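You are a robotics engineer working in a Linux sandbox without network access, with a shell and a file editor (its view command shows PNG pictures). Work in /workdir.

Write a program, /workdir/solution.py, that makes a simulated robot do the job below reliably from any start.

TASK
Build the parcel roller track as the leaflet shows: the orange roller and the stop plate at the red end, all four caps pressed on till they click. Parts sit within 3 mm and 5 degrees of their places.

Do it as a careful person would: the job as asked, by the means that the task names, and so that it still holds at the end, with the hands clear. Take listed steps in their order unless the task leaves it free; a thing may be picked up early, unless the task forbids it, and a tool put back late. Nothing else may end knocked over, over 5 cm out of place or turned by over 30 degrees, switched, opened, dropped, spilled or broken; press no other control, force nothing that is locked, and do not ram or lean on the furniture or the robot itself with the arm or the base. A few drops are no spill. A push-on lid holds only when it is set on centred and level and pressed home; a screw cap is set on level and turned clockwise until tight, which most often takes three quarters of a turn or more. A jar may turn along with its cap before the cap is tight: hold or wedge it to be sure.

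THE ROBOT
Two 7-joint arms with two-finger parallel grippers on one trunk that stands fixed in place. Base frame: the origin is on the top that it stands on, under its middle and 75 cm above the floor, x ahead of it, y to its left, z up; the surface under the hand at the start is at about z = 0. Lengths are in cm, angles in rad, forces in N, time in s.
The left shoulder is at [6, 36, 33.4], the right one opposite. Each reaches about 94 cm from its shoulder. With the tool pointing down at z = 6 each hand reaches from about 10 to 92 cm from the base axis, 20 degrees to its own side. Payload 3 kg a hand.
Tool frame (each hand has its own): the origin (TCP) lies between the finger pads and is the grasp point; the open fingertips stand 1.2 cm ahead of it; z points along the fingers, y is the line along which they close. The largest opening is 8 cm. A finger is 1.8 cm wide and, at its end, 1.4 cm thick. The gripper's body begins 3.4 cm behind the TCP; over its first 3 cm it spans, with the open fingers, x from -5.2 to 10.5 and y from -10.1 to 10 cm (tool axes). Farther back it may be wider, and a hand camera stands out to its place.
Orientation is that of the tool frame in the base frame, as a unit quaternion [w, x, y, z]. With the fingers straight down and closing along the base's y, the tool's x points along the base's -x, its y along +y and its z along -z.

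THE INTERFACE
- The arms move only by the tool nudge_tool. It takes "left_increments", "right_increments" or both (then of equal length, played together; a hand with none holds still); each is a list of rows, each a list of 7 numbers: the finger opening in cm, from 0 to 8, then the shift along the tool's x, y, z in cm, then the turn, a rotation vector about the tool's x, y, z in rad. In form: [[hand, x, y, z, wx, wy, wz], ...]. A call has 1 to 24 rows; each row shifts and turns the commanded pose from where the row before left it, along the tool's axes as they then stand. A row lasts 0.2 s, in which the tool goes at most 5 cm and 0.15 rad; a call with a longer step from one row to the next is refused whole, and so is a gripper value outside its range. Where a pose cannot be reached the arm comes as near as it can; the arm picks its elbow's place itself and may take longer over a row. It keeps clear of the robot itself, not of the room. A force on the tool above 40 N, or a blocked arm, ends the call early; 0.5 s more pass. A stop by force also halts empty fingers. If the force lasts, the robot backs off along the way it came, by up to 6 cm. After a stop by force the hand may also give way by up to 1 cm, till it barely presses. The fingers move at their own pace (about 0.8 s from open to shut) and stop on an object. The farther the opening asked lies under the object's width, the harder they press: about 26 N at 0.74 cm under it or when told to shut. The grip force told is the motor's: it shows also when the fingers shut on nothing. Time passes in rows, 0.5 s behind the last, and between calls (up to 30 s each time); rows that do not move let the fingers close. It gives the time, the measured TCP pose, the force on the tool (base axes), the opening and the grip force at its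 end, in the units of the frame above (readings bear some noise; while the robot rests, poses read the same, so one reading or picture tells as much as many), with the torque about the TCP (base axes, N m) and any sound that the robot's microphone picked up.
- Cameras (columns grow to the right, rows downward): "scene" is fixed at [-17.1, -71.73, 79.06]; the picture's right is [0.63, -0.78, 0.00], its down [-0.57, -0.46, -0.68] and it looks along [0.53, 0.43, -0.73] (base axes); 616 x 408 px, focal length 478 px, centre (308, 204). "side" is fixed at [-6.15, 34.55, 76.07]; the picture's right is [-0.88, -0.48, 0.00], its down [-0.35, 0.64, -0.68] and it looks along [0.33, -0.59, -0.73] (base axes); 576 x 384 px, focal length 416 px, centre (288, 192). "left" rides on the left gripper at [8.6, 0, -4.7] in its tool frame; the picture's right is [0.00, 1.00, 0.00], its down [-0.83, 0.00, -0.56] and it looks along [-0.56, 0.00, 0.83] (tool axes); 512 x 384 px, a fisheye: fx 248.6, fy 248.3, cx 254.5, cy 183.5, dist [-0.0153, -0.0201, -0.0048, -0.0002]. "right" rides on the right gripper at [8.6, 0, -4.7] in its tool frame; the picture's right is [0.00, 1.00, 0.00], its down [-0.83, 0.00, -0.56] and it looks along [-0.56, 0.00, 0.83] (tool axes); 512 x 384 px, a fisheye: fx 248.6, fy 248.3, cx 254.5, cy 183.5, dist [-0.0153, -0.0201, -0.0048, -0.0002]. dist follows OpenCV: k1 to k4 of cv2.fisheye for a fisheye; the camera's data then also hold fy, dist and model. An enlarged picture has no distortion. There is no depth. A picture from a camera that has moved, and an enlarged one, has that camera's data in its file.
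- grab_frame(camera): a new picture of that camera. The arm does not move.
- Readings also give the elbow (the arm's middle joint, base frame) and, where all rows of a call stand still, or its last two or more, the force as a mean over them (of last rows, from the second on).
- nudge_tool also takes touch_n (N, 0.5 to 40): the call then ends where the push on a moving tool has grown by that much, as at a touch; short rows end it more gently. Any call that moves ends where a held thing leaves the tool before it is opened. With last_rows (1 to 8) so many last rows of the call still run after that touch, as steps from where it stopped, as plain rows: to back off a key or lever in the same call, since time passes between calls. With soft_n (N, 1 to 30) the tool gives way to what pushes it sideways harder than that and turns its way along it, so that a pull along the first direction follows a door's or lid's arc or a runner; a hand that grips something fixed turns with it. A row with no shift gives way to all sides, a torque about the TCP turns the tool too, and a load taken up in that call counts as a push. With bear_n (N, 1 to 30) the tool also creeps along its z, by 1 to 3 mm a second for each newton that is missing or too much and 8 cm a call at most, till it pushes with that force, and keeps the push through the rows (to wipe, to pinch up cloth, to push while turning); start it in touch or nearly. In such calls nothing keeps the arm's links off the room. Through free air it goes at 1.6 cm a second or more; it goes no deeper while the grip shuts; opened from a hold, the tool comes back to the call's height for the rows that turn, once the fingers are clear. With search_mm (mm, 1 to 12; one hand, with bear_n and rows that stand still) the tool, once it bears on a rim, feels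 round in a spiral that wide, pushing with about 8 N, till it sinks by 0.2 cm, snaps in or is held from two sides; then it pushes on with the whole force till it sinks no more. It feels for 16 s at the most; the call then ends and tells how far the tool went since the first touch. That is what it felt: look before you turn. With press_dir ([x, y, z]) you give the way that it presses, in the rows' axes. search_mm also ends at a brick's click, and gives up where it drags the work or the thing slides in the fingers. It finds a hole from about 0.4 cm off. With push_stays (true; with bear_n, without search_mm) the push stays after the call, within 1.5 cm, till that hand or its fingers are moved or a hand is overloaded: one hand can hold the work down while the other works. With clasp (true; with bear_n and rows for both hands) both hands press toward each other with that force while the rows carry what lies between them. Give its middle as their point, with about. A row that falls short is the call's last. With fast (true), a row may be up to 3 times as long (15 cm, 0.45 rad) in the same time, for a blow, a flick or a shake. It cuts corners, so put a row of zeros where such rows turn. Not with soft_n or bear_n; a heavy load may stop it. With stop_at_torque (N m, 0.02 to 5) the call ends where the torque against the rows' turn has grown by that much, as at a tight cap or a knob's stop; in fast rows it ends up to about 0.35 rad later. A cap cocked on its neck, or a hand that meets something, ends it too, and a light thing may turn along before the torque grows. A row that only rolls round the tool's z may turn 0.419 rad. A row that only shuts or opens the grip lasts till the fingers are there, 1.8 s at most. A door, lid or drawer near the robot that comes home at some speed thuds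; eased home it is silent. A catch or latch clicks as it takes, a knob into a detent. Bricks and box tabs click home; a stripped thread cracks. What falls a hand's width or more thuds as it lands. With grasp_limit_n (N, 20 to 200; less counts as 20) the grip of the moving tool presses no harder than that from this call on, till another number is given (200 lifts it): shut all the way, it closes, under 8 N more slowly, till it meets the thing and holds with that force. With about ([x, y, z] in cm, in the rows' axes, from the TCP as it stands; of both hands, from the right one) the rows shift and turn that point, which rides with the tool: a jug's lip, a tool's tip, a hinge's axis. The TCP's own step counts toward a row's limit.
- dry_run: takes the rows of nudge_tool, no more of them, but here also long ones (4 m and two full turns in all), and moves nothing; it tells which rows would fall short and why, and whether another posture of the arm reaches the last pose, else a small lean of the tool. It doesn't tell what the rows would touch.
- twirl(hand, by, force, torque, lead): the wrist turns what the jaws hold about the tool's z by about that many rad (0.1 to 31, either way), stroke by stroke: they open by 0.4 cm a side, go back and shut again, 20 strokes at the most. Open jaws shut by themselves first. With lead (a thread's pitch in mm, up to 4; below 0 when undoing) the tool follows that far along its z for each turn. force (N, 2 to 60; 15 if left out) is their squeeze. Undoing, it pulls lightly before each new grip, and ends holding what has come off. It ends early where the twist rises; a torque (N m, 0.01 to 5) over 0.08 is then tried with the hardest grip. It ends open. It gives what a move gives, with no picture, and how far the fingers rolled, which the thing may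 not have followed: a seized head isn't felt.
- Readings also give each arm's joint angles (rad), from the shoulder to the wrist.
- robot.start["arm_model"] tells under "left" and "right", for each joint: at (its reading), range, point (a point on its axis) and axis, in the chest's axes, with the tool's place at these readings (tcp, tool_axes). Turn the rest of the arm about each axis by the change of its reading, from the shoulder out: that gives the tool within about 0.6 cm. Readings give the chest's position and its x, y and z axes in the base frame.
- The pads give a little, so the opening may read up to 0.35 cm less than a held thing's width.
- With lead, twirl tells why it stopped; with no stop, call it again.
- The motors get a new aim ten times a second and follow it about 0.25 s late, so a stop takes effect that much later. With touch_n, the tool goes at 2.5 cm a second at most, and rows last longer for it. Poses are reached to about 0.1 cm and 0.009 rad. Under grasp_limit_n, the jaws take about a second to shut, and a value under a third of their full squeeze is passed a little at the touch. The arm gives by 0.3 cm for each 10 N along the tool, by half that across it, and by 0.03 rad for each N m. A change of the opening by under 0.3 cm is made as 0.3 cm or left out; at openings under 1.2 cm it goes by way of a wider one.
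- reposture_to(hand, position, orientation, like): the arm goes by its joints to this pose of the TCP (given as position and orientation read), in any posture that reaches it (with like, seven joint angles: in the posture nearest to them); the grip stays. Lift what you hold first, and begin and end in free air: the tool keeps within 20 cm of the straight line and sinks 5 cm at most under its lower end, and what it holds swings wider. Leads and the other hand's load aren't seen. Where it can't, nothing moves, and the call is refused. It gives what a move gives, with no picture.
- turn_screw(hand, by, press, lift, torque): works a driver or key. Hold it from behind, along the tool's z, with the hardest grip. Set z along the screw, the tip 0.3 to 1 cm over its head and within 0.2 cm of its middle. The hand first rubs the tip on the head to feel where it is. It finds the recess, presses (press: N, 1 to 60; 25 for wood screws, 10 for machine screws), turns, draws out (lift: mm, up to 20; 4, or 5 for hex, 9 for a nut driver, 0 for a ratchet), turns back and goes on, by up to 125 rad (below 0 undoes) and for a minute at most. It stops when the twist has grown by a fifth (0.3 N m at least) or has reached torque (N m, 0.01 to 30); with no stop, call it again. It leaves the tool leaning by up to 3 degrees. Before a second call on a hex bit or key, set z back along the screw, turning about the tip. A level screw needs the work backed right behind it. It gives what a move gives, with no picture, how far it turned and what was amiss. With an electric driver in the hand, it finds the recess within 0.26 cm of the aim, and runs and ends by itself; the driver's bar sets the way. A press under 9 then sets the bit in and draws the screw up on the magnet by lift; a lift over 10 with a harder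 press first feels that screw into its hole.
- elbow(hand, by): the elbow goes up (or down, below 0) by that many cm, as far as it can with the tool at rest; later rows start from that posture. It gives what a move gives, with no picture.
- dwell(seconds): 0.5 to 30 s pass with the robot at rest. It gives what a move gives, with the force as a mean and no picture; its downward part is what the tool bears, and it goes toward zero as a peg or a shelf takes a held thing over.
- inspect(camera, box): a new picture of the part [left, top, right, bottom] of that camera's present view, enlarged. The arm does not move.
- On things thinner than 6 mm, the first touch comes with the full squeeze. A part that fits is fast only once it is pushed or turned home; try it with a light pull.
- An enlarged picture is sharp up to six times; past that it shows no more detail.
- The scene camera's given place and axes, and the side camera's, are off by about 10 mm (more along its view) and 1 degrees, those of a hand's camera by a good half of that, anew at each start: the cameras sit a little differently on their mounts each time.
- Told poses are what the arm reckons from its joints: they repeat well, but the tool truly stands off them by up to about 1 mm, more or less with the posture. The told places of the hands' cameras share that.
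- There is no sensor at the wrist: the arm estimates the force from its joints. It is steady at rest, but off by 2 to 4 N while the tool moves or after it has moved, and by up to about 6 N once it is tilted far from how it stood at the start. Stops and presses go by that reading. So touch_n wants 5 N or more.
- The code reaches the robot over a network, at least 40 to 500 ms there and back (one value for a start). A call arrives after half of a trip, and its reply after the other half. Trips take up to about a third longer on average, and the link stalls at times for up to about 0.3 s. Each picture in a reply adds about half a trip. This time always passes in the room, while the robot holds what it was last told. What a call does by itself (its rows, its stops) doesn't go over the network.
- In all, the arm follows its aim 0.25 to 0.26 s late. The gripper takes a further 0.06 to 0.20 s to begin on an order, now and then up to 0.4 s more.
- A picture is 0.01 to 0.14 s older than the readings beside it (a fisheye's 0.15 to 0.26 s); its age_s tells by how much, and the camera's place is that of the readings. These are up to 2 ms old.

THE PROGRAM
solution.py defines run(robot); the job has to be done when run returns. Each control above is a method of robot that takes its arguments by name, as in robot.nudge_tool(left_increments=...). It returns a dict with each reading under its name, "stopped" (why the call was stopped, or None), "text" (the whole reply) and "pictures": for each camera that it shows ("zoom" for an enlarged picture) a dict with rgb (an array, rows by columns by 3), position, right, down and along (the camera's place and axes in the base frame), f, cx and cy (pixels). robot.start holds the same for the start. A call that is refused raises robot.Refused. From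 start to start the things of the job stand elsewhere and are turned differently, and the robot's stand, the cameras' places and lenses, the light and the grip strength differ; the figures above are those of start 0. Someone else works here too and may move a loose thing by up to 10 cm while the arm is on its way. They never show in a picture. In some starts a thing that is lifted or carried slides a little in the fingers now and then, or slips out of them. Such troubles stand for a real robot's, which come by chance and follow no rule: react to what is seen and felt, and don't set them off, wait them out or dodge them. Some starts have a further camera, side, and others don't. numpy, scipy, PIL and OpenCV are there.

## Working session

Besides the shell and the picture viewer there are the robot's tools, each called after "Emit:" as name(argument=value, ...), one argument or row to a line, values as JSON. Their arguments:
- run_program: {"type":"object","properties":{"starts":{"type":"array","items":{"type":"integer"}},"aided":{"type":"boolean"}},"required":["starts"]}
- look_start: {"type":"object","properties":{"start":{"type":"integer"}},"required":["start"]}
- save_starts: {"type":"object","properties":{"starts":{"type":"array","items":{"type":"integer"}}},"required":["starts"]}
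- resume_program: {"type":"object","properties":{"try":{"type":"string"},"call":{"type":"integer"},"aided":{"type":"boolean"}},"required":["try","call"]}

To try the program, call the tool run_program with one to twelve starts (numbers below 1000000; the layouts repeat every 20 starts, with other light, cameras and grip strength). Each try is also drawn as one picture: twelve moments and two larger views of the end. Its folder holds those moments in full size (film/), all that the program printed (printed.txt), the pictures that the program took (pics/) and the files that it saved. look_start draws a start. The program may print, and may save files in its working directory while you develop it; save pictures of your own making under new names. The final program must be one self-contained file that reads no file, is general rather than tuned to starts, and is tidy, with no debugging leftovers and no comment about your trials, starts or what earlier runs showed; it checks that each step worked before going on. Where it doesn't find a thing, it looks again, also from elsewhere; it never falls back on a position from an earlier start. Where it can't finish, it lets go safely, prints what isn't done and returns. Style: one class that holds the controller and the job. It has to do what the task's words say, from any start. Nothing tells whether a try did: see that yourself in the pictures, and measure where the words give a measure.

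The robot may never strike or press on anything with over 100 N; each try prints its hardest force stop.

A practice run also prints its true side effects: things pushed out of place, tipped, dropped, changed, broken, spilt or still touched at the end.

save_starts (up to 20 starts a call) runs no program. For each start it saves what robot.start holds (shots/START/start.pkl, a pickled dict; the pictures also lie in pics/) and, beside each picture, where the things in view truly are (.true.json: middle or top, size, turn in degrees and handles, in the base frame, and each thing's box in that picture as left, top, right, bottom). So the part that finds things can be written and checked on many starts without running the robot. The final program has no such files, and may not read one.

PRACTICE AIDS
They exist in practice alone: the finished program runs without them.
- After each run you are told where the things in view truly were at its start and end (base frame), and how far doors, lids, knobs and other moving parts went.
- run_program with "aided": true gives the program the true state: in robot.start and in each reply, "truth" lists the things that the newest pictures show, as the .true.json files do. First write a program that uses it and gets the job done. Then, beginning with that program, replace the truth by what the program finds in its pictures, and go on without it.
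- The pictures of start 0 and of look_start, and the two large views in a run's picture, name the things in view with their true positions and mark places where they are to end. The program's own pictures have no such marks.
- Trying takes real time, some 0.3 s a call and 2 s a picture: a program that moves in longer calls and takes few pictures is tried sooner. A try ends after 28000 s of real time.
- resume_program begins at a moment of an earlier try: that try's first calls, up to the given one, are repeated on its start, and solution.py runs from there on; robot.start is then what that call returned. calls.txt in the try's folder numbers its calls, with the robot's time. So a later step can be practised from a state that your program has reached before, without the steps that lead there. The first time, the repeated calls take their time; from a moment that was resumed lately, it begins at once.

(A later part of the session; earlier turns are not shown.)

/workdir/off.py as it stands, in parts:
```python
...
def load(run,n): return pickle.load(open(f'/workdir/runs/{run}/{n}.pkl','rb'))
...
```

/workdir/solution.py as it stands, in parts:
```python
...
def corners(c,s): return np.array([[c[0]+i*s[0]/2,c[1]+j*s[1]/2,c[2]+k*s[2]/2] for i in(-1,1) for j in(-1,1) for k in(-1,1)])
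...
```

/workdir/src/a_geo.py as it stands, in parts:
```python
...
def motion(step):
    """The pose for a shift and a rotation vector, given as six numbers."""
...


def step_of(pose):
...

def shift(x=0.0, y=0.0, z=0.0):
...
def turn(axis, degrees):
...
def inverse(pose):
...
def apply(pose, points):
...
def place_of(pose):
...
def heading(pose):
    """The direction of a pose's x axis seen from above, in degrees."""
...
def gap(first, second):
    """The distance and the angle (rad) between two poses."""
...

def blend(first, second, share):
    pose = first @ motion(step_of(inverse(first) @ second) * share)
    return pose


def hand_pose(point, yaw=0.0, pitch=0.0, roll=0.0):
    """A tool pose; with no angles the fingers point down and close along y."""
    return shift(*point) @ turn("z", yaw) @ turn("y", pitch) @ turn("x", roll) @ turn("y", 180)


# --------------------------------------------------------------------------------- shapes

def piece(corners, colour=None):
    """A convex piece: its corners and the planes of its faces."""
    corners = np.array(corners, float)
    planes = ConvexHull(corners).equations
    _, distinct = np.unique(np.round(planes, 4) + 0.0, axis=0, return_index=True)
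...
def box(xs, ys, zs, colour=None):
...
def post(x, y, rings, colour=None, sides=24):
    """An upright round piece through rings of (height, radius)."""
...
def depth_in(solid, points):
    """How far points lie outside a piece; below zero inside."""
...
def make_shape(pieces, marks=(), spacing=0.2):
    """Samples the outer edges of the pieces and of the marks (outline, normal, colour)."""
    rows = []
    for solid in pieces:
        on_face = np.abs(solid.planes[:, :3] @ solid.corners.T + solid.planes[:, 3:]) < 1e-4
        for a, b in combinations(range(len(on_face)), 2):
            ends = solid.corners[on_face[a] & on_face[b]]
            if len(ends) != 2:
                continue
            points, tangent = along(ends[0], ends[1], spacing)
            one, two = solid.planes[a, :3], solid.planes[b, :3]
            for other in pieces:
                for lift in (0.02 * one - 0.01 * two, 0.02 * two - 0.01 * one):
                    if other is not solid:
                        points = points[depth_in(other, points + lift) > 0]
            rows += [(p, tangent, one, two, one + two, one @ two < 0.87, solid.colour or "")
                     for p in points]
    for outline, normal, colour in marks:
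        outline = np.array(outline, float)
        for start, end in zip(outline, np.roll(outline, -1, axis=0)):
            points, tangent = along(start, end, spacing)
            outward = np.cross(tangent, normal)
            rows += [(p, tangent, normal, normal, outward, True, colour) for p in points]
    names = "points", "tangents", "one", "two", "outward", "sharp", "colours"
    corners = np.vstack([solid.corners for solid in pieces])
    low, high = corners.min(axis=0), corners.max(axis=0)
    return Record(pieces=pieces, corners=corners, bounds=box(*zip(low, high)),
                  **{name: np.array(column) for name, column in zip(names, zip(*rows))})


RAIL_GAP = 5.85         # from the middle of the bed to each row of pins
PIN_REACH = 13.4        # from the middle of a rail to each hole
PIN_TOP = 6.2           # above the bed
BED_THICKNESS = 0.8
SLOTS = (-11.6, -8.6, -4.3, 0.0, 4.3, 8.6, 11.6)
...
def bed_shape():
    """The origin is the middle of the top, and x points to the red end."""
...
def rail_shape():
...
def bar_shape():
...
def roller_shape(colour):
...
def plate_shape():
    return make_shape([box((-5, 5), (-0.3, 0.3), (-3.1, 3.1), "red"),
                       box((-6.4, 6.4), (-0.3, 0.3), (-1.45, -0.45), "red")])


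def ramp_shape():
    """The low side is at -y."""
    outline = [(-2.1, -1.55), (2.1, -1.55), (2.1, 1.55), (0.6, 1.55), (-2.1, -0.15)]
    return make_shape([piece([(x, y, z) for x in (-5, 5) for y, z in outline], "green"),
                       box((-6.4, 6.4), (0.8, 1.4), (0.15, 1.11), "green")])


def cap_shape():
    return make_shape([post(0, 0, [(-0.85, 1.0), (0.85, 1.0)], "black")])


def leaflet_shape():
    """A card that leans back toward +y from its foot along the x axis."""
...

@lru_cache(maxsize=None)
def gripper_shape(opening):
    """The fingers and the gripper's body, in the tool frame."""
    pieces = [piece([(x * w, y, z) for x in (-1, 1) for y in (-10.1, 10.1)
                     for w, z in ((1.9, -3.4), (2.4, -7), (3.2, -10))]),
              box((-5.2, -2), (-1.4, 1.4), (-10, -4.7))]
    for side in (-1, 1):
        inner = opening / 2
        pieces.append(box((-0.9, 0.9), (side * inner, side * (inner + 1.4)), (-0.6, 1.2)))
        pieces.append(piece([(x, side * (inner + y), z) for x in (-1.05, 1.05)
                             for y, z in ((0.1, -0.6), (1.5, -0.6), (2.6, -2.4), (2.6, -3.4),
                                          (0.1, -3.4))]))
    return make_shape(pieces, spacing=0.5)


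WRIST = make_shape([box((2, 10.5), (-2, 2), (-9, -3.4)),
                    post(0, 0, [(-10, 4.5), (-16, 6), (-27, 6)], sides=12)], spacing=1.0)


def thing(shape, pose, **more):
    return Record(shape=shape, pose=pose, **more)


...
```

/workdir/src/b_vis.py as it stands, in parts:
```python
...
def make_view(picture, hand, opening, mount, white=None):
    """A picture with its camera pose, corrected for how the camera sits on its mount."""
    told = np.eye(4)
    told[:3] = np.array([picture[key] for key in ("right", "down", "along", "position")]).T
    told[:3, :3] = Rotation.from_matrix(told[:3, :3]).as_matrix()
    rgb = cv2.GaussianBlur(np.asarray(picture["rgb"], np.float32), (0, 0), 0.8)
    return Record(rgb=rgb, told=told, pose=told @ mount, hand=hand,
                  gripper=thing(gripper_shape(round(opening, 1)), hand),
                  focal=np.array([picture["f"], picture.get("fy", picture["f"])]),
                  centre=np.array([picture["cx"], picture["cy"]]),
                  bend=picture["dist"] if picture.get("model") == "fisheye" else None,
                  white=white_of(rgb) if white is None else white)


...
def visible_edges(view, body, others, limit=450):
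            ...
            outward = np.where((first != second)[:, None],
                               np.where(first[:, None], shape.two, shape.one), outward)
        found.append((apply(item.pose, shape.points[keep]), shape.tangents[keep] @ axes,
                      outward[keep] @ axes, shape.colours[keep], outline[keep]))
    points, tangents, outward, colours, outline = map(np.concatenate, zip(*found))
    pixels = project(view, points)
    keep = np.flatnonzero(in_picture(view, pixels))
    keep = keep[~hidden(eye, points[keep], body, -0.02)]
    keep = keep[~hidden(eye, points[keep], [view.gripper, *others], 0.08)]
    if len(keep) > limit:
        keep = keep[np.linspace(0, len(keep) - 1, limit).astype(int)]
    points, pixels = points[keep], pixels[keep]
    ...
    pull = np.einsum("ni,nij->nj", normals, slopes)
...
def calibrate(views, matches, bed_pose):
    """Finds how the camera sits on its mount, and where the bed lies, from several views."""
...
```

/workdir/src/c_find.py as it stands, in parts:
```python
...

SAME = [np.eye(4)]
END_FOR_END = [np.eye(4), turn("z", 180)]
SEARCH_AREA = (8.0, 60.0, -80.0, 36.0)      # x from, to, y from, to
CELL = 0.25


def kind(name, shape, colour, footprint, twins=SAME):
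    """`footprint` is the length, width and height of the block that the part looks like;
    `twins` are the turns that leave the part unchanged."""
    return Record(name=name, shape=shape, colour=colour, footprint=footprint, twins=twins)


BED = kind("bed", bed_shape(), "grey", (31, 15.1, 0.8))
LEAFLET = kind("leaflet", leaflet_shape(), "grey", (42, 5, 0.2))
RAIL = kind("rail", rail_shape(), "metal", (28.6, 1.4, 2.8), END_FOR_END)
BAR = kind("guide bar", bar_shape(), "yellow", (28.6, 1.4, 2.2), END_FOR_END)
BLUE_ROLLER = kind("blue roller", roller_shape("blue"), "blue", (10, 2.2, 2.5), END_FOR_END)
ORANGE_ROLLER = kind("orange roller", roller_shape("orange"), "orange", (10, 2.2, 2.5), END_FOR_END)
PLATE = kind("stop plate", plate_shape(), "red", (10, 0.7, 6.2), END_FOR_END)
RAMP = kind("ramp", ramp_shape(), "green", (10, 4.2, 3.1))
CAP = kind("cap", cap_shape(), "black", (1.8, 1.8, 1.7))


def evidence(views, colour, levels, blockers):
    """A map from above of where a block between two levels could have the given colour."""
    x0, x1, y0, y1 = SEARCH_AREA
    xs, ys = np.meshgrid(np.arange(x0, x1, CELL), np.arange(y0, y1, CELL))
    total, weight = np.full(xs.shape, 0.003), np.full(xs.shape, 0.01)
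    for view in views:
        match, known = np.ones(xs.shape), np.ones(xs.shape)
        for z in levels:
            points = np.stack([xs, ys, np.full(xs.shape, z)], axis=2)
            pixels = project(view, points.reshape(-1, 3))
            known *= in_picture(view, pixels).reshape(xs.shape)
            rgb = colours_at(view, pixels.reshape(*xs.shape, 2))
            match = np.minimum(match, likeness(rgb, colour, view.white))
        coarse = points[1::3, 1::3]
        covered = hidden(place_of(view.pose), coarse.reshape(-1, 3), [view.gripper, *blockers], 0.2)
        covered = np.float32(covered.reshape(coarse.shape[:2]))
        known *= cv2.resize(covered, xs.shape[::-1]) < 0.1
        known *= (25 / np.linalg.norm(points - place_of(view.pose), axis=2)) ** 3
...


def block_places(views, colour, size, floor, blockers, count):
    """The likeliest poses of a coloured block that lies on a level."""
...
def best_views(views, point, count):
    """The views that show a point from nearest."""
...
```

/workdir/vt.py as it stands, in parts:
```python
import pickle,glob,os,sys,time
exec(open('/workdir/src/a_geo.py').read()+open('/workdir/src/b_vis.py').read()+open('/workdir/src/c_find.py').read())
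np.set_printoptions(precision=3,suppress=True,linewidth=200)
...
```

View /workdir/v/a.png

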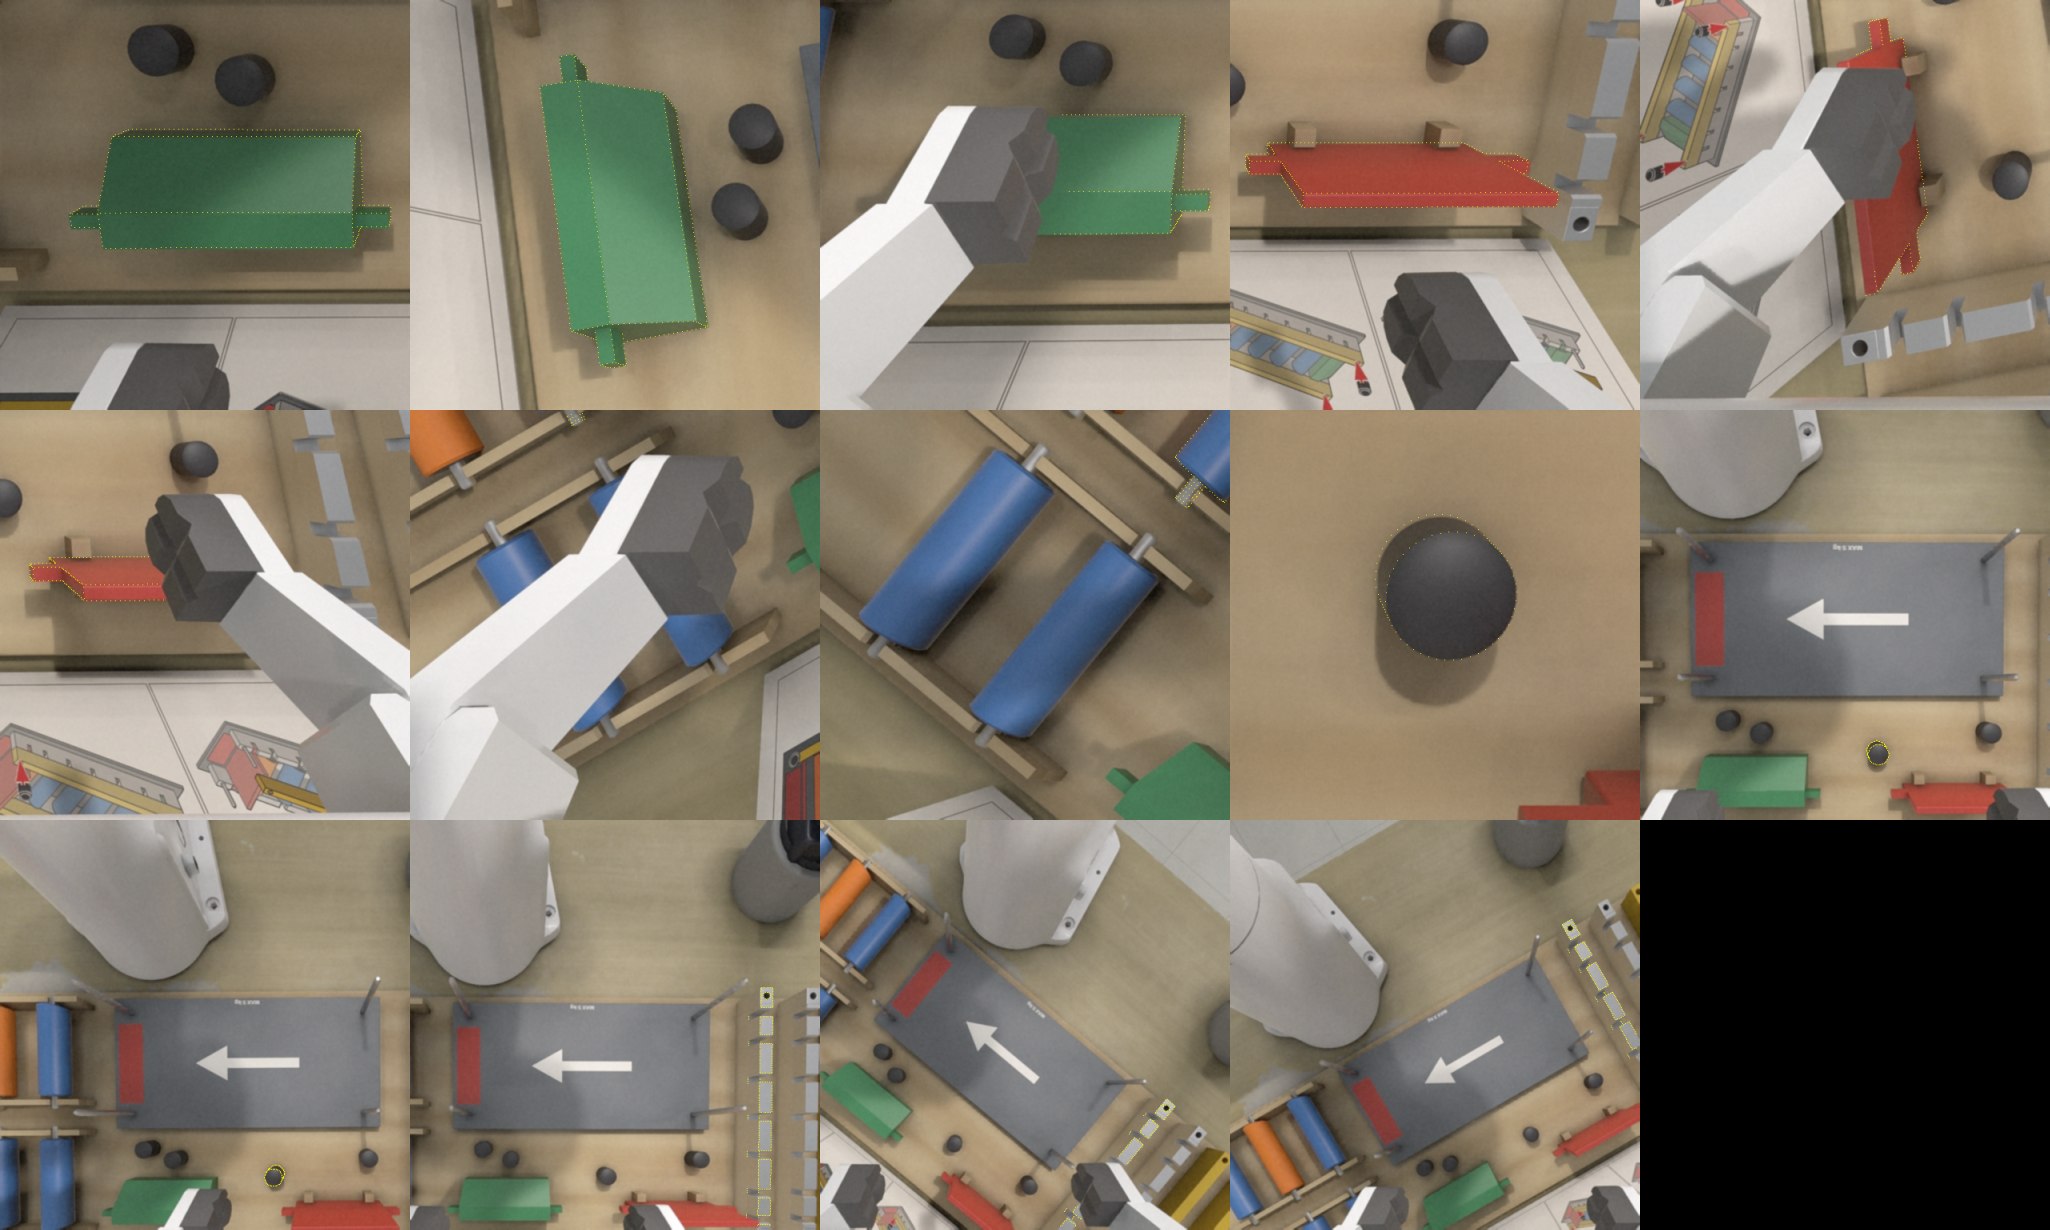

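```bash
cd /workdir; python - <<'E'
s=open('src/a_geo.py').read()
s=s.replace('[(-0.85, 1.0), (0.85, 1.0)], "black")','[(-0.85, 1.0), (0.63, 1.0), (0.85, 0.35)], "black")')
s=s.replace('(-1.45, -0.45), "red")','(-1.4, -0.44), "red")').replace('(0.15, 1.11), "green")','(0.17, 1.11), "green")')
s=s.replace('''def blend(first, second, share):
    pose = first @ motion(step_of(inverse(first) @ second) * share)
    return pose


''','''def blend(first, second, share):
    """The pose that lies a share of the straight way from one pose to another."""
    return first @ motion(step_of(inverse(first) @ second) * share)


def raised(pose, height):
    return shift(z=height) @ pose


''')
s=s.replace('''@ turn("y", 180)

''','''@ turn("y", 180)


def hand_angles(pose):
    """Yaw, pitch and roll of a tool pose; the yaw runs through the range of the wrist."""
    angles = Rotation.from_matrix((pose @ turn("y", 180))[:3, :3]).as_euler("ZYX", degrees=True)
    return np.r_[(angles[0] + 135) % 360 - 135, angles[1:]]

''',1)
s=s.replace('''    return Record(pieces=pieces, corners=corners, bounds=box(*zip(low, high)),
                  **{name: np.array(column) for name, column in zip(names, zip(*rows))})
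''','''    shape = Record(pieces=pieces, bounds=box(*zip(low, high)), middle=(low + high) / 2,
                   radius=np.linalg.norm(high - low) / 2,
                   **{name: np.array(column) for name, column in zip(names, zip(*rows))})
    sparse = np.unique(np.round(shape.points / 0.4), axis=0, return_index=True)[1]
    shape.probes = np.vstack([corners, shape.points[sparse]])
    return shape
''')
a=s.index('@lru_cache(maxsize=None)\ndef gripper_shape'); b=s.index('def thing(')
s=s[:a]+'''@lru_cache(maxsize=None)
def finger_shape(opening):
    """Both fingers, in the tool frame."""
    pieces, inner = [], opening / 2
    root = (0.1, -0.6), (1.5, -0.6), (2.6, -2.4), (2.6, -3.4), (0.1, -3.4)
    for side in (-1, 1):
        pieces.append(box((-0.9, 0.9), (side * inner, side * (inner + 1.4)), (-0.6, 1.2)))
        pieces.append(piece([(x, side * (inner + y), z) for x in (-1.05, 1.05) for y, z in root]))
    return make_shape(pieces, spacing=0.4)


PALM = make_shape([piece([(x * w, y, z) for x in (-1, 1) for y in (-10.1, 10.1)
                          for w, z in ((1.9, -3.4), (2.4, -7), (3.2, -10))]),
                   box((-5.2, -2), (-1.4, 1.4), (-10, -4.7))], spacing=0.8)
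WRIST = make_shape([box((2, 10.5), (-1.8, 1.8), (-9, -3.4)),
                    post(0, 0, [(-10, 4.5), (-13, 6), (-17, 5), (-28, 5)], sides=12)], spacing=1.5)


'''+s[b:]
s+='''

def gripper(hand, opening):
    return [thing(finger_shape(round(opening, 1)), hand), thing(PALM, hand)]


def whole_hand(hand, opening):
    return gripper(hand, opening) + [thing(WRIST, hand)]


def clearance(first, second, enough):
    """The distance between two things, or `enough` if it is more than that."""
    apart = np.linalg.norm(apply(first.pose, first.shape.middle) - apply(second.pose, second.shape.middle))
    least = enough
    if apart < first.shape.radius + second.shape.radius + enough:
        for a, b in ((first, second), (second, first)):
            points = apply(inverse(b.pose) @ a.pose, a.shape.probes)
            points = points[depth_in(b.shape.bounds, points) < least]
            if len(points):
                least = min(least, *(depth_in(solid, points).min() for solid in b.shape.pieces))
    return least


BLOCKED = 100.0


def crowding(movers, obstacles, wanted=1.0, least=0.08):
    """A cost for coming near things; BLOCKED or more if they would touch."""
    cost = 0.0
    for mover, obstacle in product(movers, obstacles):
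        room = clearance(mover, obstacle, wanted)
        if room < least:
            return BLOCKED
        cost += 2 * (1 - room / wanted) ** 2
    return cost
'''
open('src/a_geo.py','w').write(s)
s=open('src/b_vis.py').read()
s=s.replace("gripper=thing(gripper_shape(round(opening, 1)), hand),","gripper=gripper(hand, opening),").replace("[view.gripper, *others]","[*view.gripper, *others]")
open('src/b_vis.py','w').write(s)
s=open('src/c_find.py').read()
s=s.replace("[view.gripper, *blockers]","[*view.gripper, *blockers]")
a=s.index('SAME = ');b=s.index('def evidence')
s=s[:a]+'''SAME = [np.eye(4)]
END_FOR_END = [np.eye(4), turn("z", 180)]
ROLLED = [flip @ turn("x", angle) for angle in (0, -20, 20) for flip in END_FOR_END]
SPUN = [turn("z", angle) for angle in range(0, 360, 15)]
PAD_MIDDLE = 0.3        # ahead of the TCP
FINGER_TIP = 1.2


def side_grips(width, offsets, heights, pitches, leans=(0,)):
    """Grips across a part's y axis, as tool poses in its frame; first choices cost least.

    A thin part may be taken with the hand leaning, and then lines up with the pads.
    """
    grips = []
    for x, z, pitch, lean in product(offsets, heights, pitches, leans):
        angled = hand_pose((0, 0, 0), 0, pitch) @ shift(z=-PAD_MIDDLE)
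        cost = 0.06 * x ** 2 + 2 * abs(z - heights[0]) + 0.04 * abs(pitch - pitches[0]) + 0.15 * abs(lean)
        grips.append(Record(cost=cost, width=width, hold=shift(x, 0, z) @ angled,
                            take=shift(x, 0, z) @ turn("x", lean) @ angled))
    return grips


def ramp_grips():
    """One finger tip takes the low face, the other pad the high one."""
    def pose(x, yaw, lean):
        tip = 1.15 * np.cos(np.radians(lean)) - 2.1 * np.sin(np.radians(lean))
        return shift(x, 0, 0.4) @ turn("x", lean) @ hand_pose((0, 0, 0), yaw) @ shift(z=tip - FINGER_TIP)

    return [Record(cost=0.1 * x ** 2 + 0.15 * lean, hold=pose(x, yaw, 0), take=pose(x, yaw, lean),
                   width=4.2 * np.cos(np.radians(lean)) + 2.3 * np.sin(np.radians(lean)))
            for x, yaw, lean in product(np.arange(-3.5, 3.6, 0.7), (0, 180), range(0, 25, 3))]


def kind(name, shape, colour, block, twins=SAME, grips=(), entry=0.0):
    """`block` is the length, width and height that the part shows, `twins` are the turns that
    leave it unchanged, and `entry` is the height over its seat where it meets the track."""
    return Record(name=name, shape=shape, colour=colour, block=block, twins=twins, grips=grips,
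                  entry=entry)


LONG_OFFSETS = (0, 1.5, -1.5, 2.3, -2.3, 3.2, -3.2, 4.5, -4.5)
ROLLER_GRIPS = side_grips(2.5, (0, 1, -1, 2, -2), (0.1, 0.35, 0.6), (30, 35, 22, 12))
BED = kind("bed", bed_shape(), "grey", (31, 15.1, BED_THICKNESS))
LEAFLET = kind("leaflet", leaflet_shape(), "grey", (42, 5, 0.2))
RAIL = kind("rail", rail_shape(), "metal", (28.6, 1.4, 2.8), END_FOR_END,
            side_grips(1.4, LONG_OFFSETS, (0.6, 0.85), (33, 36, 29, 24)), PIN_TOP)
BAR = kind("guide bar", bar_shape(), "yellow", (28.6, 1.4, 2.2), END_FOR_END,
           side_grips(1.4, LONG_OFFSETS, (0.4, 0.6), (33, 36, 29, 24)), PIN_TOP - 2.8)
BLUE_ROLLER = kind("blue roller", roller_shape("blue"), "blue", (10, 2.2, 2.5), ROLLED,
                   ROLLER_GRIPS, 2.15)
ORANGE_ROLLER = kind("orange roller", roller_shape("orange"), "orange", (10, 2.2, 2.5), ROLLED,
                     ROLLER_GRIPS, 2.15)
PLATE = kind("stop plate", plate_shape(), "red", (10, 0.7, 6.2), END_FOR_END,
             side_grips(0.6, (0, 1, 2, 3), (2.3, 2.6), (28, 33, 22), (0, 4, -4, 8, -8)), 2.8)
RAMP = kind("ramp", ramp_shape(), "green", (10, 4.2, 3.1), SAME, ramp_grips(), 2.8)
CAP = kind("cap", cap_shape(), "black", (1.8, 1.8, 1.7), SPUN,
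           side_grips(2.0, (0,), (0.6,), (30, 22, 37, 44, 50, 56)), 1.2)


def steps_of_leaflet(near):
    """Each part and its seat in the bed's frame, in the order of the leaflet.

    `near` is the sign of the side that lies toward the robot.
    """
    rows = near * RAIL_GAP, -near * RAIL_GAP
    across = turn("z", -90)
    steps = [(RAIL, shift(0, y, 1.4)) for y in rows]
    steps += [(ORANGE_ROLLER, shift(SLOTS[5], 0, 1.9) @ across)]
    steps += [(BLUE_ROLLER, shift(x, 0, 1.9) @ across) for x in SLOTS[4:0:-1]]
    steps += [(RAMP, shift(SLOTS[0] - 1.1, 0, 1.55) @ across), (PLATE, shift(SLOTS[6], 0, 3.1) @ across)]
    steps += [(BAR, shift(0, y, 3.9)) for y in rows]
    steps += [(CAP, shift(x, y, 5.85)) for y in rows for x in (PIN_REACH, -PIN_REACH)]
    return [Record(kind=part, seat=seat, part=None) for part, seat in steps]


def misfit(part_kind, pose, goal):
    """How far the ends of a part are from where they should be, in the goal's axes."""
    ends = np.outer((-1, 1), (part_kind.shape.bounds.corners[:, 0].max(), 0, 0))
    if part_kind is CAP:
        ends = np.array([(0, 0, -0.85), (0, 0, 0.85)])
    return np.abs(apply(inverse(goal) @ pose, ends) - ends).max(axis=0)


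# ------------------------------------------------------------------------------ searching

SEARCH_AREA = (8.0, 60.0, -80.0, 36.0)      # x from, to, y from, to
CELL = 0.25


'''+s[b:]
open('src/c_find.py','w').write(s)
E
cat > src/d_job.py <<'E'


# -------------------------------------------------------------------------------- the job

WIDE = (96, 0, 416, 320)            # parts of the hand camera's view to enlarge
AHEAD = (96, 0, 416, 230)
CAMERA_AT = (8.6, 0, -4.7)          # in the tool frame
SURVEY_POSES = [hand_pose((36, y, 26), 0, 34) for y in (-24, 4, -52)]
# Yaw, pitch and roll of the hand, and the camera's place measured from the bed's middle.
CALIBRATION_VIEWS = [(0, 34, 0, (3.4, 0, 25.6)), (0, 45, 18, (3.4, -3, 22.6)),
                     (30, 20, -20, (0.4, 9, 26.6)), (95, 34, 0, (2.4, 2, 25.6)),
                     (100, 58, 0, (0.4, 10, 22.6)), (70, 30, 22, (8.4, 0, 24.6))]
WALL_AT = 64.0
BOARD_TOP = 0.6
JAW_ROOM = 1.1                      # opening beyond a part's width when taking it
LET_GO = 0.5                        # and when letting go of it


class TrackBuilder:
    """Moves the robot, keeps track of where everything is, and does the leaflet's steps."""

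    def __init__(self, robot):
        self.robot = robot
        self.reading = robot.start
        self.jaws = 8.0
        self.sounds = []
        self.mount, self.white = np.eye(4), None
        self.shoulder = np.add(robot.start["chest position"], robot.start["arm_model"]["right"]["point"][1])
        self.bed = self.leaflet = self.floor = None
        self.parts, self.steps = [], []
        self.held = self.grip = None
        column = [(0, 7.5), (40, 7.5)]
        self.room = [thing(make_shape([solid], spacing=3), np.eye(4)) for solid in (
            post(self.shoulder[0] - 1, self.shoulder[1], column, sides=12),
            post(self.shoulder[0] - 1, -self.shoulder[1], column, sides=12),
            post(0, 0, [(0, 5.5), (40, 5.5)], sides=12),
            box((WALL_AT, WALL_AT + 20), (-100, 100), (0, 80)))]

    # ---- the arm

    def pose_of(self, side):
        pose = shift(*self.reading[side + "_position"])
        pose[:3, :3] = Rotation.from_quat(np.roll(self.reading[side + "_orientation"], -1)).as_matrix()
        return pose

    @property
    def hand(self):
        return self.pose_of("right")

    @property
    def opening(self):
        return self.reading["right_opening"]

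    def take_reading(self, reply):
        self.reading = reply
        for line in reply["text"].splitlines():
            if line.startswith("heard"):
                self.sounds += [word for word in ("snap", "click", "pop") if word in line]
        if self.held is not None:
            self.held.pose = self.hand @ self.grip

    def nudge(self, steps, side="right", **options):
        """Plays the steps; tells whether all of them ran."""
        rows = [[float(self.jaws if side == "right" else 8), *map(float, step)] for step in steps]
        for first in range(0, len(rows), 24):
            self.take_reading(self.robot.nudge_tool(**{side + "_increments": rows[first:first + 24]}, **options))
            if self.reading["stopped"] or "out of reach" in self.reading["text"]:
                return False
        return True

    def move(self, *legs, side="right", **options):
        """Goes along straight legs, each a pose and a pace in cm per row, and comes to rest."""
        steps, start = [], self.pose_of(side)
        for goal, pace in legs:
            distance, angle = gap(start, goal)
            count = int(np.ceil(max(distance / pace, angle / min(0.13, 0.05 * pace), 1)))
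            poses = [blend(start, goal, k / count) for k in range(count + 1)]
            steps += [step_of(inverse(a) @ b) for a, b in zip(poses, poses[1:])]
            start = goal
        return self.nudge(steps + [np.zeros(6)], side, **options)

    def set_jaws(self, opening):
        self.jaws = min(8.0, max(0.0, opening))
        self.nudge([np.zeros(6)])

    def in_reach(self, poses):
        poses = [self.hand, *poses]
        rows = [[float(self.jaws), *map(float, step_of(inverse(a) @ b))] for a, b in zip(poses, poses[1:])]
        try:
            return "every row is in reach" in self.robot.dry_run(right_increments=rows)["text"]
        except self.robot.Refused:
            return False

    def strain(self, hand):
        """A cost for poses that fold the arm up tightly or twist its wrist far."""
        axis = hand[:3, 2]
        to_wrist = place_of(hand) - 21 * axis - self.shoulder
        lengthwise = to_wrist @ axis
        sideways = np.linalg.norm(to_wrist - lengthwise * axis)
        margin = np.hypot(sideways - 8.8, lengthwise) - 21.3
        yaw = hand_angles(hand)[0]
        return 0.25 * max(0.0, 1 - margin) ** 2 + (max(0.0, abs(yaw - 45) - 50) / 50) ** 2

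    def obstacles(self, without=None):
        known = [self.bed, self.leaflet, self.floor, *self.parts, *self.room]
        return [item for item in known if item is not None and item is not without]

    def routes(self, start, goal, load=None, grip=None):
        """Ways from one pose to another over the top of the track, the best first."""
        def movers(hand):
            carried = [thing(load.shape, hand @ grip)] if load is not None else []
            return whole_hand(hand, self.jaws if load is None else 2.0) + carried

        def aloft(hand):
            lowest = min(apply(item.pose, item.shape.probes)[:, 2].min() for item in movers(hand))
            return raised(hand, max(0.0, BOARD_TOP + 8.8 - lowest))

        obstacles = self.obstacles(load)
        first, last = aloft(start), aloft(goal)
        found = []
        for out, up in ((0, 0), (4, 0), (8, 0), (-5, 0), (0, 6), (5, 6), (-5, 8)):
            way = [first]
            for share in (0.25, 0.5, 0.75):
                point = place_of(first) * (1 - share) + place_of(last) * share + (out, 0, up)
                angles = hand_angles(first) * (1 - share) + hand_angles(last) * share
                way.append(aloft(hand_pose(point, *angles)))
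            way.append(last)
            checks = [blend(a, b, share) for a, b in zip(way, way[1:]) for share in (0.5, 1)][:-1]
            cost = 0.15 * (abs(out) + up) + max(self.strain(hand) for hand in checks)
            if found and cost > min(known for known, _ in found) + 1:
                continue
            cost += max(crowding(movers(hand), obstacles, 1.2, 0.3) for hand in checks)
            if cost < BLOCKED:
                found.append((cost, way + [goal]))
        return [way for _, way in sorted(found, key=lambda pair: pair[0])]

    def travel(self, goal):
        """Goes to a pose in free air."""
        for way in self.routes(self.hand, goal, self.held, self.grip)[:3]:
            if self.in_reach(way):
                pace = 4.0 if self.held is None else 3.0
                legs = [(way[0], 2.0)] + [(pose, pace) for pose in way[1:-1]] + [(goal, 2.0)]
                if not self.move(*legs):
                    raise RuntimeError("the arm was stopped on its way")
                return
        raise RuntimeError("there is no free way")

    # ---- the eyes

    def look(self, window=None):
        if window is None:
            picture = self.robot.grab_frame(camera="right")["pictures"]["right"]
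        else:
            picture = self.robot.inspect(camera="right", box=list(window))["pictures"]["zoom"]
        view = make_view(picture, self.hand, self.opening, self.mount, self.white)
        self.white = view.white
        return view

    def visible_things(self, *without):
        known = [self.bed, self.leaflet, *self.parts]
        return [item for item in known if item is not None and not any(item is w for w in without)]

    def find_bed(self):
        """Finds the bed and its red end, and calibrates the hand camera on it."""
        for pose in SURVEY_POSES:
            self.travel(pose)
            view = self.look()
            guesses = [place @ flip @ shift(z=BED_THICKNESS / 2) for flip in END_FOR_END
                       for place in block_places([view], BED.colour, BED.block, BOARD_TOP, [], 2)]
            fits = [fit([view], [thing(BED.shape, guess)], [], (0.8, 0.8, 0.5, 0.015, 0.015, 0.04))
                    for guess in guesses]
            fits = [found for found in fits if found.support > 0.7]
            if fits:
                break
        else:
            raise RuntimeError("the bed was not found")
        rough = max(fits, key=lambda found: len(found.matches.points)).pose
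        bed = shift(*rough[:2, 3], BOARD_TOP + BED_THICKNESS) @ turn("z", heading(rough))
        views = []
        for yaw, pitch, roll, camera in CALIBRATION_VIEWS:
            goal = hand_pose(place_of(bed) + camera, yaw, pitch, roll) @ inverse(shift(*CAMERA_AT))
            if self.in_reach([goal]) and self.move((goal, 4.0)):
                views.append(self.look((96, 24, 416, 344)))
        for spread in ((1, 1, 0.6, 0.015, 0.015, 0.03), (0.1, 0.1, 0.1, 0.003, 0.003, 0.003)):
            fits = [(v, fit([v], [thing(BED.shape, bed)], [], spread)) for v in views]
            fits = [(v, found.matches) for v, found in fits if found.support > 0.6]
            if len(fits) < 4:
                raise RuntimeError("the hand camera could not be calibrated")
            self.mount, bed = calibrate(*zip(*fits), bed)
            for view in views:
                view.pose = view.told @ self.mount
        self.bed = thing(BED.shape, bed)
        self.floor = thing(make_shape([box((-90, 90), (-60, 60), (-9, -BED_THICKNESS))], spacing=20), bed)
        self.steps = steps_of_leaflet(np.sign(apply(inverse(bed), self.shoulder)[1]))
        return views

    def find_leaflet(self, views):
        for place in block_places(views, LEAFLET.colour, LEAFLET.block, 0.0, [self.bed], 2):
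            foot = place @ turn("z", 180 * (place[:2, 1] @ place[:2, 3] < 0)) @ shift(y=-2.5)
            found = fit(best_views(views, place_of(foot), 4), [thing(LEAFLET.shape, foot)],
                        [self.bed], (0.8, 0.8, 0.1, 0.01, 0.01, 0.04))
            if found.support > 0.7:
                self.leaflet = thing(LEAFLET.shape, found.pose)
                return

    def loose(self, part_kind):
        placed = [step.part for step in self.steps]
        return [part for part in self.parts
                if part.kind is part_kind and part is not self.held and not any(part is p for p in placed)]

    def missing(self, part_kind):
        return sum(step.kind is part_kind for step in self.steps) - sum(p.kind is part_kind for p in self.parts)

    def find_parts(self, views, part_kind):
        """Adds the parts of one kind that are not known yet."""
        wanted = self.missing(part_kind)
        if wanted == 0:
            return
        others = self.visible_things()
        floor = self.bed.pose[2, 3] - BED_THICKNESS + 0.1
        fits = []
        for place in block_places(views, part_kind.colour, part_kind.block, floor, others, wanted + 2):
            near = best_views(views, place_of(place), 4)
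            spread = 0.4, 0.4, 0.25, 0.003, 0.003, 0.04
            ways = END_FOR_END if part_kind is RAMP else SAME
            fits.append(max((fit(near, [thing(part_kind.shape, place @ way)], others, spread)
                             for way in ways), key=lambda found: found.support))
        for found in sorted(fits, key=lambda found: -found.support):
            part = thing(part_kind.shape, found.pose, kind=part_kind)
            if found.support > 0.6 and self.missing(part_kind) and \
                    all(clearance(part, other, 0) > -0.3 for other in self.visible_things()):
                self.parts.append(part)

    def survey(self, views=()):
        """Looks over the board and finds all loose parts anew."""
        views = list(views)
        for pose in sorted(SURVEY_POSES, key=lambda pose: gap(pose, self.hand)[0]):
            self.travel(pose)
            views.append(self.look())
        self.parts = [step.part for step in self.steps if step.part is not None]
        self.find_leaflet(views)
        for part_kind in (PLATE, RAMP, BAR, RAIL, BLUE_ROLLER, ORANGE_ROLLER, CAP):
            self.find_parts(views, part_kind)

    def locate_track(self, view):
        """Corrects the pose of the bed, with all that is built on it."""
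        track = [self.bed] + [step.part for step in self.steps if step.part is not None]
        for wide in (1, 5):
            spread = 0.1 * wide, 0.1 * wide, 0.06, 0.002, 0.002, 0.005 * wide
            found = fit([view], track, self.visible_things(*track), spread)
            if found.support > 0.55:
                for item in track:
                    item.pose = found.move @ item.pose
                return
        raise RuntimeError("the track is not where it was")

    def locate_held(self, view, guesses=()):
        """Corrects how the held part lies in the fingers."""
        if self.opening < 0.3:
            raise RuntimeError("the part slipped out of the fingers")
        others = self.visible_things(self.held)
        pads = self.hand @ shift(z=PAD_MIDDLE)
        lean = 0.08 if self.held.kind is RAMP else 0.015
        for wide in (1, 3):
            spread = 0.25 * wide, 0.06 * wide, 0.25 * wide, lean * wide, 0.05 * wide, 0.015
            found = max((fit([view], [thing(self.held.shape, self.hand @ grip)], others, spread, pads)
                         for grip in (self.grip, *guesses)), key=lambda f: f.support)
            if found.support > 0.65:
                self.held.pose = found.pose
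                self.grip = inverse(self.hand) @ found.pose
                return
        raise RuntimeError("the part is not seen in the fingers")

    # ---- choosing a grip

    def release_height(self, hand, width, without):
        """How far over a pose the opening fingers must stay to keep clear of the track."""
        for height in np.arange(0, 2.7, 0.1):
            if crowding(whole_hand(raised(hand, height), width + LET_GO), self.obstacles(without)) < BLOCKED:
                return height
        return np.inf

    def plans(self, parts, goal):
        """Ways to take one of the parts and put it at the goal, the best first."""
        part_kind = parts[0].kind
        options = []
        for grip in part_kind.grips:
            puts = [goal @ twin for twin in part_kind.twins]
            put_costs = [self.strain(put @ grip.hold) + self.strain(raised(put, part_kind.entry) @ grip.hold)
                         + 2 * (1 - put[2, 2]) for put in puts]
            for part, twin in product(parts, part_kind.twins):
                take = part.pose @ twin @ grip.take
                cost = grip.cost + self.strain(take) + 2 * (1 - twin[2, 2])
                options += [(cost + more, part, twin, grip, put, take) for put, more in zip(puts, put_costs)]
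        options.sort(key=lambda option: option[0])
        taking, putting, found = {}, {}, []
        for cost, part, twin, grip, put, take in options:
            if cost > min([plan.cost + 1 for plan in found] + [25]):
                break
            key = id(part), id(twin), id(grip)
            if key not in taking:
                taking[key] = crowding(whole_hand(take, grip.width + JAW_ROOM), self.obstacles())
            if taking[key] >= BLOCKED:
                continue
            if id(put) not in putting:
                hand = raised(put @ grip.hold, 2.4 if part_kind is RAMP else 0)
                putting[id(put)] = crowding(whole_hand(hand, grip.width + LET_GO), self.obstacles(part))
            cost += taking[key] + putting[id(put)]
            if cost < BLOCKED:
                found.append(Record(cost=cost, part=part, twin=twin, grip=grip, put=put))
        return sorted(found, key=lambda plan: plan.cost)

    def workable_plan(self, parts, goal):
        for plan in self.plans(parts, goal)[:8]:
            take = plan.part.pose @ plan.twin @ plan.grip.take
            put = plan.put @ plan.grip.hold
            there = self.routes(self.hand, raised(take, 6))
            on = self.routes(take, raised(put, plan.part.kind.entry + 1.3), plan.part,
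                             inverse(plan.twin @ plan.grip.hold))
            if there and on and self.in_reach([*there[0], take, *on[0], put]):
                return plan
        return None

    # ---- handling a part

    def pick(self, plan):
        """Takes the part after a last look at it; tells whether the plan still held."""
        part = plan.part
        self.jaws = plan.grip.width + JAW_ROOM
        self.travel(raised(part.pose @ plan.twin @ plan.grip.take, 6))
        view = self.look(AHEAD if part.kind in (RAIL, BAR) else WIDE)
        found = fit([view], [part], self.visible_things(part), (0.3, 0.3, 0.06, 0.003, 0.003, 0.02))
        if found.support < 0.6:
            raise RuntimeError("the part is no longer where it was")
        moved = gap(part.pose, found.pose)[0] > 0.6
        part.pose = found.pose
        if moved:
            return False
        take = part.pose @ plan.twin @ plan.grip.take
        self.move((raised(take, 3.5), 1.5))
        if not self.move((raised(take, 1), 0.5), (take, 0.3), touch_n=8):
            raise RuntimeError("the hand met something on its way down")
        self.set_jaws(0)
        if abs(self.opening - plan.grip.width) > (0.7 if part.kind is RAMP else 0.35):
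            raise RuntimeError("the fingers did not close on the part")
        part.pose = part.pose @ plan.twin
        self.grip = inverse(self.hand) @ part.pose
        self.grip[1, 3] = inverse(plan.grip.take)[1, 3]
        self.held = part
        if not self.move((raised(self.hand, 2.5), 0.6)):
            raise RuntimeError("the part could not be lifted")
        return True

    def goal_pose(self, seat):
        return self.bed.pose @ seat

    def align(self, seat, height, guesses=()):
        """Brings the held part exactly over its seat, looking after each correction."""
        part = self.held
        exact = 0.06 if part.kind in (RAIL, BAR, CAP) else 0.08
        for _ in range(5):
            view = self.look(AHEAD if part.kind in (RAIL, BAR) else WIDE)
            self.locate_held(view, guesses)
            self.locate_track(view)
            guesses = ()
            goal = self.bed.pose @ shift(z=height) @ seat
            off = misfit(part.kind, part.pose, goal)
            if max(off[:2]) < exact and off[2] < 0.25:
                return
            if not self.move((goal @ inverse(self.grip), 0.5)):
                raise RuntimeError("the part could not be brought over its seat")

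    def height_over(self, seat):
        return (inverse(self.bed.pose) @ self.held.pose)[2, 3] - seat[2, 3]

    def lower(self, seat, *legs, touch=8):
        """Lowers the held part toward its seat; each leg is a height over it and a pace."""
        return self.move(*[(self.bed.pose @ shift(z=height) @ seat @ inverse(self.grip), pace)
                           for height, pace in legs], touch_n=touch)

    def insert(self, seat):
        """Lowers the aligned part into its seat; tells whether it got there."""
        part = self.held
        entry = part.kind.entry
        if part.kind in (RAIL, BAR):
            free = self.lower(seat, (entry - 0.9, 0.2))
            self.locate_held(self.look(AHEAD))
            off = misfit(part.kind, part.pose, self.bed.pose @ shift(z=entry - 0.9) @ seat)
            if not free or off[2] > 0.5:
                return False
            self.lower(seat, (0.5, 0.4), (-0.15, 0.15), touch=9)
            return self.height_over(seat) < 0.35
        hand = self.bed.pose @ seat @ inverse(self.grip)
        stop = self.release_height(hand, self.opening, part)
        if stop > 2.6:
            return False
        self.lower(seat, (max(stop, 0.5), 0.3), (stop or -0.15, 0.15))
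        return self.height_over(seat) < stop + 0.35

    def press_home(self, seat):
        """Sets the held cap on its pin and presses till it clicks."""
        self.sounds.clear()
        self.lower(seat, (0, 0.2), touch=6)
        for force in (14, 22, 30):
            if self.clicked():
                break
            down = self.hand[:3, :3].T @ -self.bed.pose[:3, 2]
            self.nudge([np.zeros(6)] * 4, bear_n=force, search_mm=3, press_dir=list(map(float, down)))
            if self.height_over(seat) > 0.7:
                break
        return self.clicked()

    def clicked(self):
        return bool(self.sounds) and self.sounds[-1] != "pop"

    def let_go(self):
        self.held = None
        self.set_jaws(self.opening + LET_GO)
        self.move((raised(self.hand, 2.5), 0.8), (raised(self.hand, 5), 2.0))

    def seated(self, part, seat):
        """Looks whether a part sits in its seat."""
        view = self.look(AHEAD if part.kind in (RAIL, BAR) else WIDE)
        part.pose = goal = self.bed.pose @ seat
        found = fit([view], [part], self.visible_things(part), (0.15, 0.15, 0.15, 0.01, 0.01, 0.01))
        part.pose = found.pose
        return found.support > 0.55 and misfit(part.kind, found.pose, goal).max() < 0.3

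    def place(self, plan, step):
        """Carries the held part to its seat and leaves it there."""
        part = self.held
        seat = inverse(self.bed.pose) @ plan.put
        if part.kind is BAR:        # a little outward, to pass the stop plate
            seat = shift(y=0.05 * np.sign(seat[1, 3])) @ seat
        guesses = [self.grip]
        self.grip = inverse(plan.grip.hold)
        self.travel(raised(plan.put @ plan.grip.hold, part.kind.entry + 1.3))
        for _ in range(4):
            self.align(seat, part.kind.entry + 0.4, guesses)
            if self.press_home(seat) if part.kind is CAP else self.insert(seat):
                break
            guesses = ()
            self.move((raised(self.hand, part.kind.entry + 1.3 - self.height_over(seat)), 0.5))
        else:
            raise RuntimeError("the part does not go into its seat")
        self.let_go()
        if not self.seated(part, seat) or (part.kind is CAP and not self.clicked()):
            raise RuntimeError("the part is not in its seat")
        step.part = part

    def do_step(self, step):
        for _ in range(4):
            parts = self.loose(step.kind)
            if not parts:
                self.survey()
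                continue
            plan = self.workable_plan(parts, self.bed.pose @ step.seat)
            if plan is None:
                raise RuntimeError("no way to take the part")
            try:
                if self.pick(plan):
                    self.place(plan, step)
                    return
            except RuntimeError as trouble:
                print(f"{step.kind.name}: {trouble}")
                if self.held is not None or "seat" in str(trouble):
                    raise
                self.set_jaws(plan.grip.width + JAW_ROOM)
                self.survey()
        raise RuntimeError("the part was not found")

    def park_left_arm(self):
        self.move((hand_pose((33, -30, 32), 0, 20), 4.0))
        self.move((hand_pose((40, 20, 35)), 4.0), (hand_pose((25, 60, 35), 45), 4.0), side="left")

    def build(self):
        try:
            self.park_left_arm()
            self.survey(self.find_bed())
            for step in self.steps:
                self.do_step(step)
            self.jaws = 8.0
            self.travel(SURVEY_POSES[0])
            print("The track is built.")
        except RuntimeError as trouble:
            print("Not done:", trouble, [step.kind.name for step in self.steps if step.part is None])


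def run(robot):
    TrackBuilder(robot).build()
E
cat > src/z_dev.py <<'E'


# ---- development wrapper
import sys as _sys, pickle as _pk, time as _tm, traceback as _tb
_B=[None]; _TR=[None]
def _f(a,n=2): return '['+' '.join(('%.'+str(n)+'f')%x for x in np.ravel(a))+']'
def _ps(T): return _f(place_of(T))+_f(hand_angles(T),0)
def _truth(item):
    T=_TR[0]
    if not T or not hasattr(item,'kind'): return ''
    key={'rail':'rail','guide bar':'bar','blue roller':'blue','orange roller':'orange','stop plate':'stop','ramp':'ramp','cap':'cap'}[item.kind.name]
    T=[t for t in T if key in t['name']]
    if not T: return ' T none'
    t=min(T,key=lambda t:np.linalg.norm(t['centre']-place_of(item.pose)))
    return ' T%s y%s t%s'%(t['centre'],t['yaw'],t['tilt'])
class _Robot:
    def __init__(s,r): s.r=r; s.start=r.start; s.Refused=r.Refused; s.n=0; s.rec=[('start',{},r.start)]
    def __getattr__(s,name):
        def call(**k):
            s.n+=1
            try: out=getattr(s.r,name)(**k)
            except s.Refused as e: print('  #%d REFUSED'%s.n,name,str(e)[:200]); s.rec.append((name,k,str(e))); raise
            s.rec.append((name,k,out))
            if out.get('truth'): T=out['truth']; _TR[0]=T['things'] if isinstance(T,dict) else T
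            if name=='dry_run':
                if 'every row is in reach' not in out['text']: print('  #%d dry'%s.n,out['text'][:260].replace('\n',' '))
            elif name not in('grab_frame','inspect'):
                ex=[l for l in out['text'].split('\n') if not l.startswith(('left','right_','right joints','chest','clock','stops so far'))]
                ex=' '.join(ex).replace('the force on the tool changed by as much as was asked','TOUCH').split('; the commanded')[0]
                p=_B[0].pose_of.__func__(Record(reading=out),'right')
                print('  #%d %.0fs %s F%s op%.2f/%.0f J%s %s'%(s.n,out['clock'],_ps(p),_f(out['right_contact_force'],0),out['right_opening'],out['right_grip_force'],_f(out['right_joint angles'],1),ex[:300]))
            return out
        return call
def _wrap(name,after):
    f=getattr(TrackBuilder,name,None)
    if f is None: return
    def g(s,*a,**k):
        t=_tm.process_time(); _FITS.clear()
        try: r=f(s,*a,**k)
        except RuntimeError as e:
            if not getattr(e,'told',0): print('!!',name,'#%d'%s.robot.n,e,' '.join(_FITS[-6:])); e.told=1
            raise
        m=after(s,r,*a)
        if m is not None: print(name,m,'(%.1fs)'%(_tm.process_time()-t) if _tm.process_time()-t>1.5 else '')
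        return r
    setattr(TrackBuilder,name,g)
_FITS=[]; _fit=fit
def fit(*a,**k):
    r=_fit(*a,**k); _FITS.append('%.2f/%d'%(r.support,r.seen)); return r
def _pp(p): return '%s%s y%.1f t%.1f'%(p.kind.name if hasattr(p,'kind') else '',_f(place_of(p.pose)),heading(p.pose),np.degrees(np.arccos(np.clip(p.pose[2,2],-1,1))))
_wrap('find_bed',lambda s,r:_pp(s.bed)+' mount'+_f(step_of(s.mount),3))
_wrap('survey',lambda s,r,*a:'leaflet '+(_pp(s.leaflet) if s.leaflet else 'NONE')+'; '+'; '.join(_pp(p) for p in s.parts if not any(p is t.part for t in s.steps)))
_wrap('locate_track',lambda s,r,*a:' '.join(_FITS)+' '+_pp(s.bed))
_wrap('locate_held',lambda s,r,*a:' '.join(_FITS)+' '+_pp(s.held)+' grip'+_f(place_of(s.grip))+_f(hand_angles(inverse(s.grip)),1)+_truth(s.held))
_wrap('workable_plan',lambda s,r,*a:'NONE' if r is None else '%s cost %.1f take%s put%s hold%s'%(_pp(r.part),r.cost,_ps(r.part.pose@r.twin@r.grip.take),_ps(r.put@r.grip.hold),_f(place_of(inverse(r.grip.hold)))))
_wrap('pick',lambda s,r,p:'%s %s %s'%(r,' '.join(_FITS),_truth(p.part)))
_wrap('insert',lambda s,r,seat,*a:'%s h%.2f'%(r,s.height_over(seat)))
_wrap('press_home',lambda s,r,seat,*a:'%s h%.2f %s'%(r,s.height_over(seat),s.sounds))
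_wrap('seated',lambda s,r,p,seat,*a:'%s %s %s off%s%s'%(r,' '.join(_FITS),_pp(p),_f(misfit(p.kind,p.pose,s.bed.pose@seat)),_truth(p)))
for _n in ('travel','align','place','do_step'): _wrap(_n,lambda *a:None)
def run(robot):
    real=_sys.stdout; _sys.stdout=open('log.txt','w',buffering=1); R=_Robot(robot); b=TrackBuilder(R); _B[0]=b; t=_tm.time()
    try: b.build()
    except Exception: _tb.print_exc(file=_sys.stdout)
    print('cpu %.0f real %.0f'%(_tm.process_time(),_tm.time()-t))
    if not hasattr(robot,'replay'): _pk.dump(R.rec,open('rec.pkl','wb'))
    _sys.stdout=real
    print('done',sum(s.part is not None for s in b.steps),'/15',*[l[:110] for l in open('log.txt') if l.startswith(('!!','Not','Trace'))][:8])
E
cat > mk.sh <<'E'
#!/bin/bash
cd /workdir; cat src/a_geo.py src/b_vis.py src/c_find.py src/d_job.py > main.py; if [ "$1" = final ]; then cp main.py solution.py; else cat main.py src/z_dev.py > solution.py; fi; python -c "
import time;t=time.time();import solution;print('import',round(time.time()-t,1))"
E
chmod +x mk.sh; ./mk.sh; python -c "
import pickle;s=pickle.load(open('shots/0/start.pkl','rb'));print(s['arm_model']['right']['point'],s['arm_model']['right']['range'],s['chest position'])"
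```

```text
import 0.6
[[6.0, -36.0, 0.0], [6.0, -36.0, 0.0], [-15.78, -35.15, 22.88], [-9.82, -35.52, 28.57], [28.16, -37.34, 18.73], [28.16, -37.34, 18.73], [36.93, -37.75, 8.02]] [[-2.86234, 2.86234], [-1.72788, 1.72788], [-2.86234, 2.86234], [0.10472, 3.03687], [-2.86234, 2.86234], [-0.57596, 3.12414], [-3.64774, 2.07694]] [0.01, -0.0, 33.4]
```

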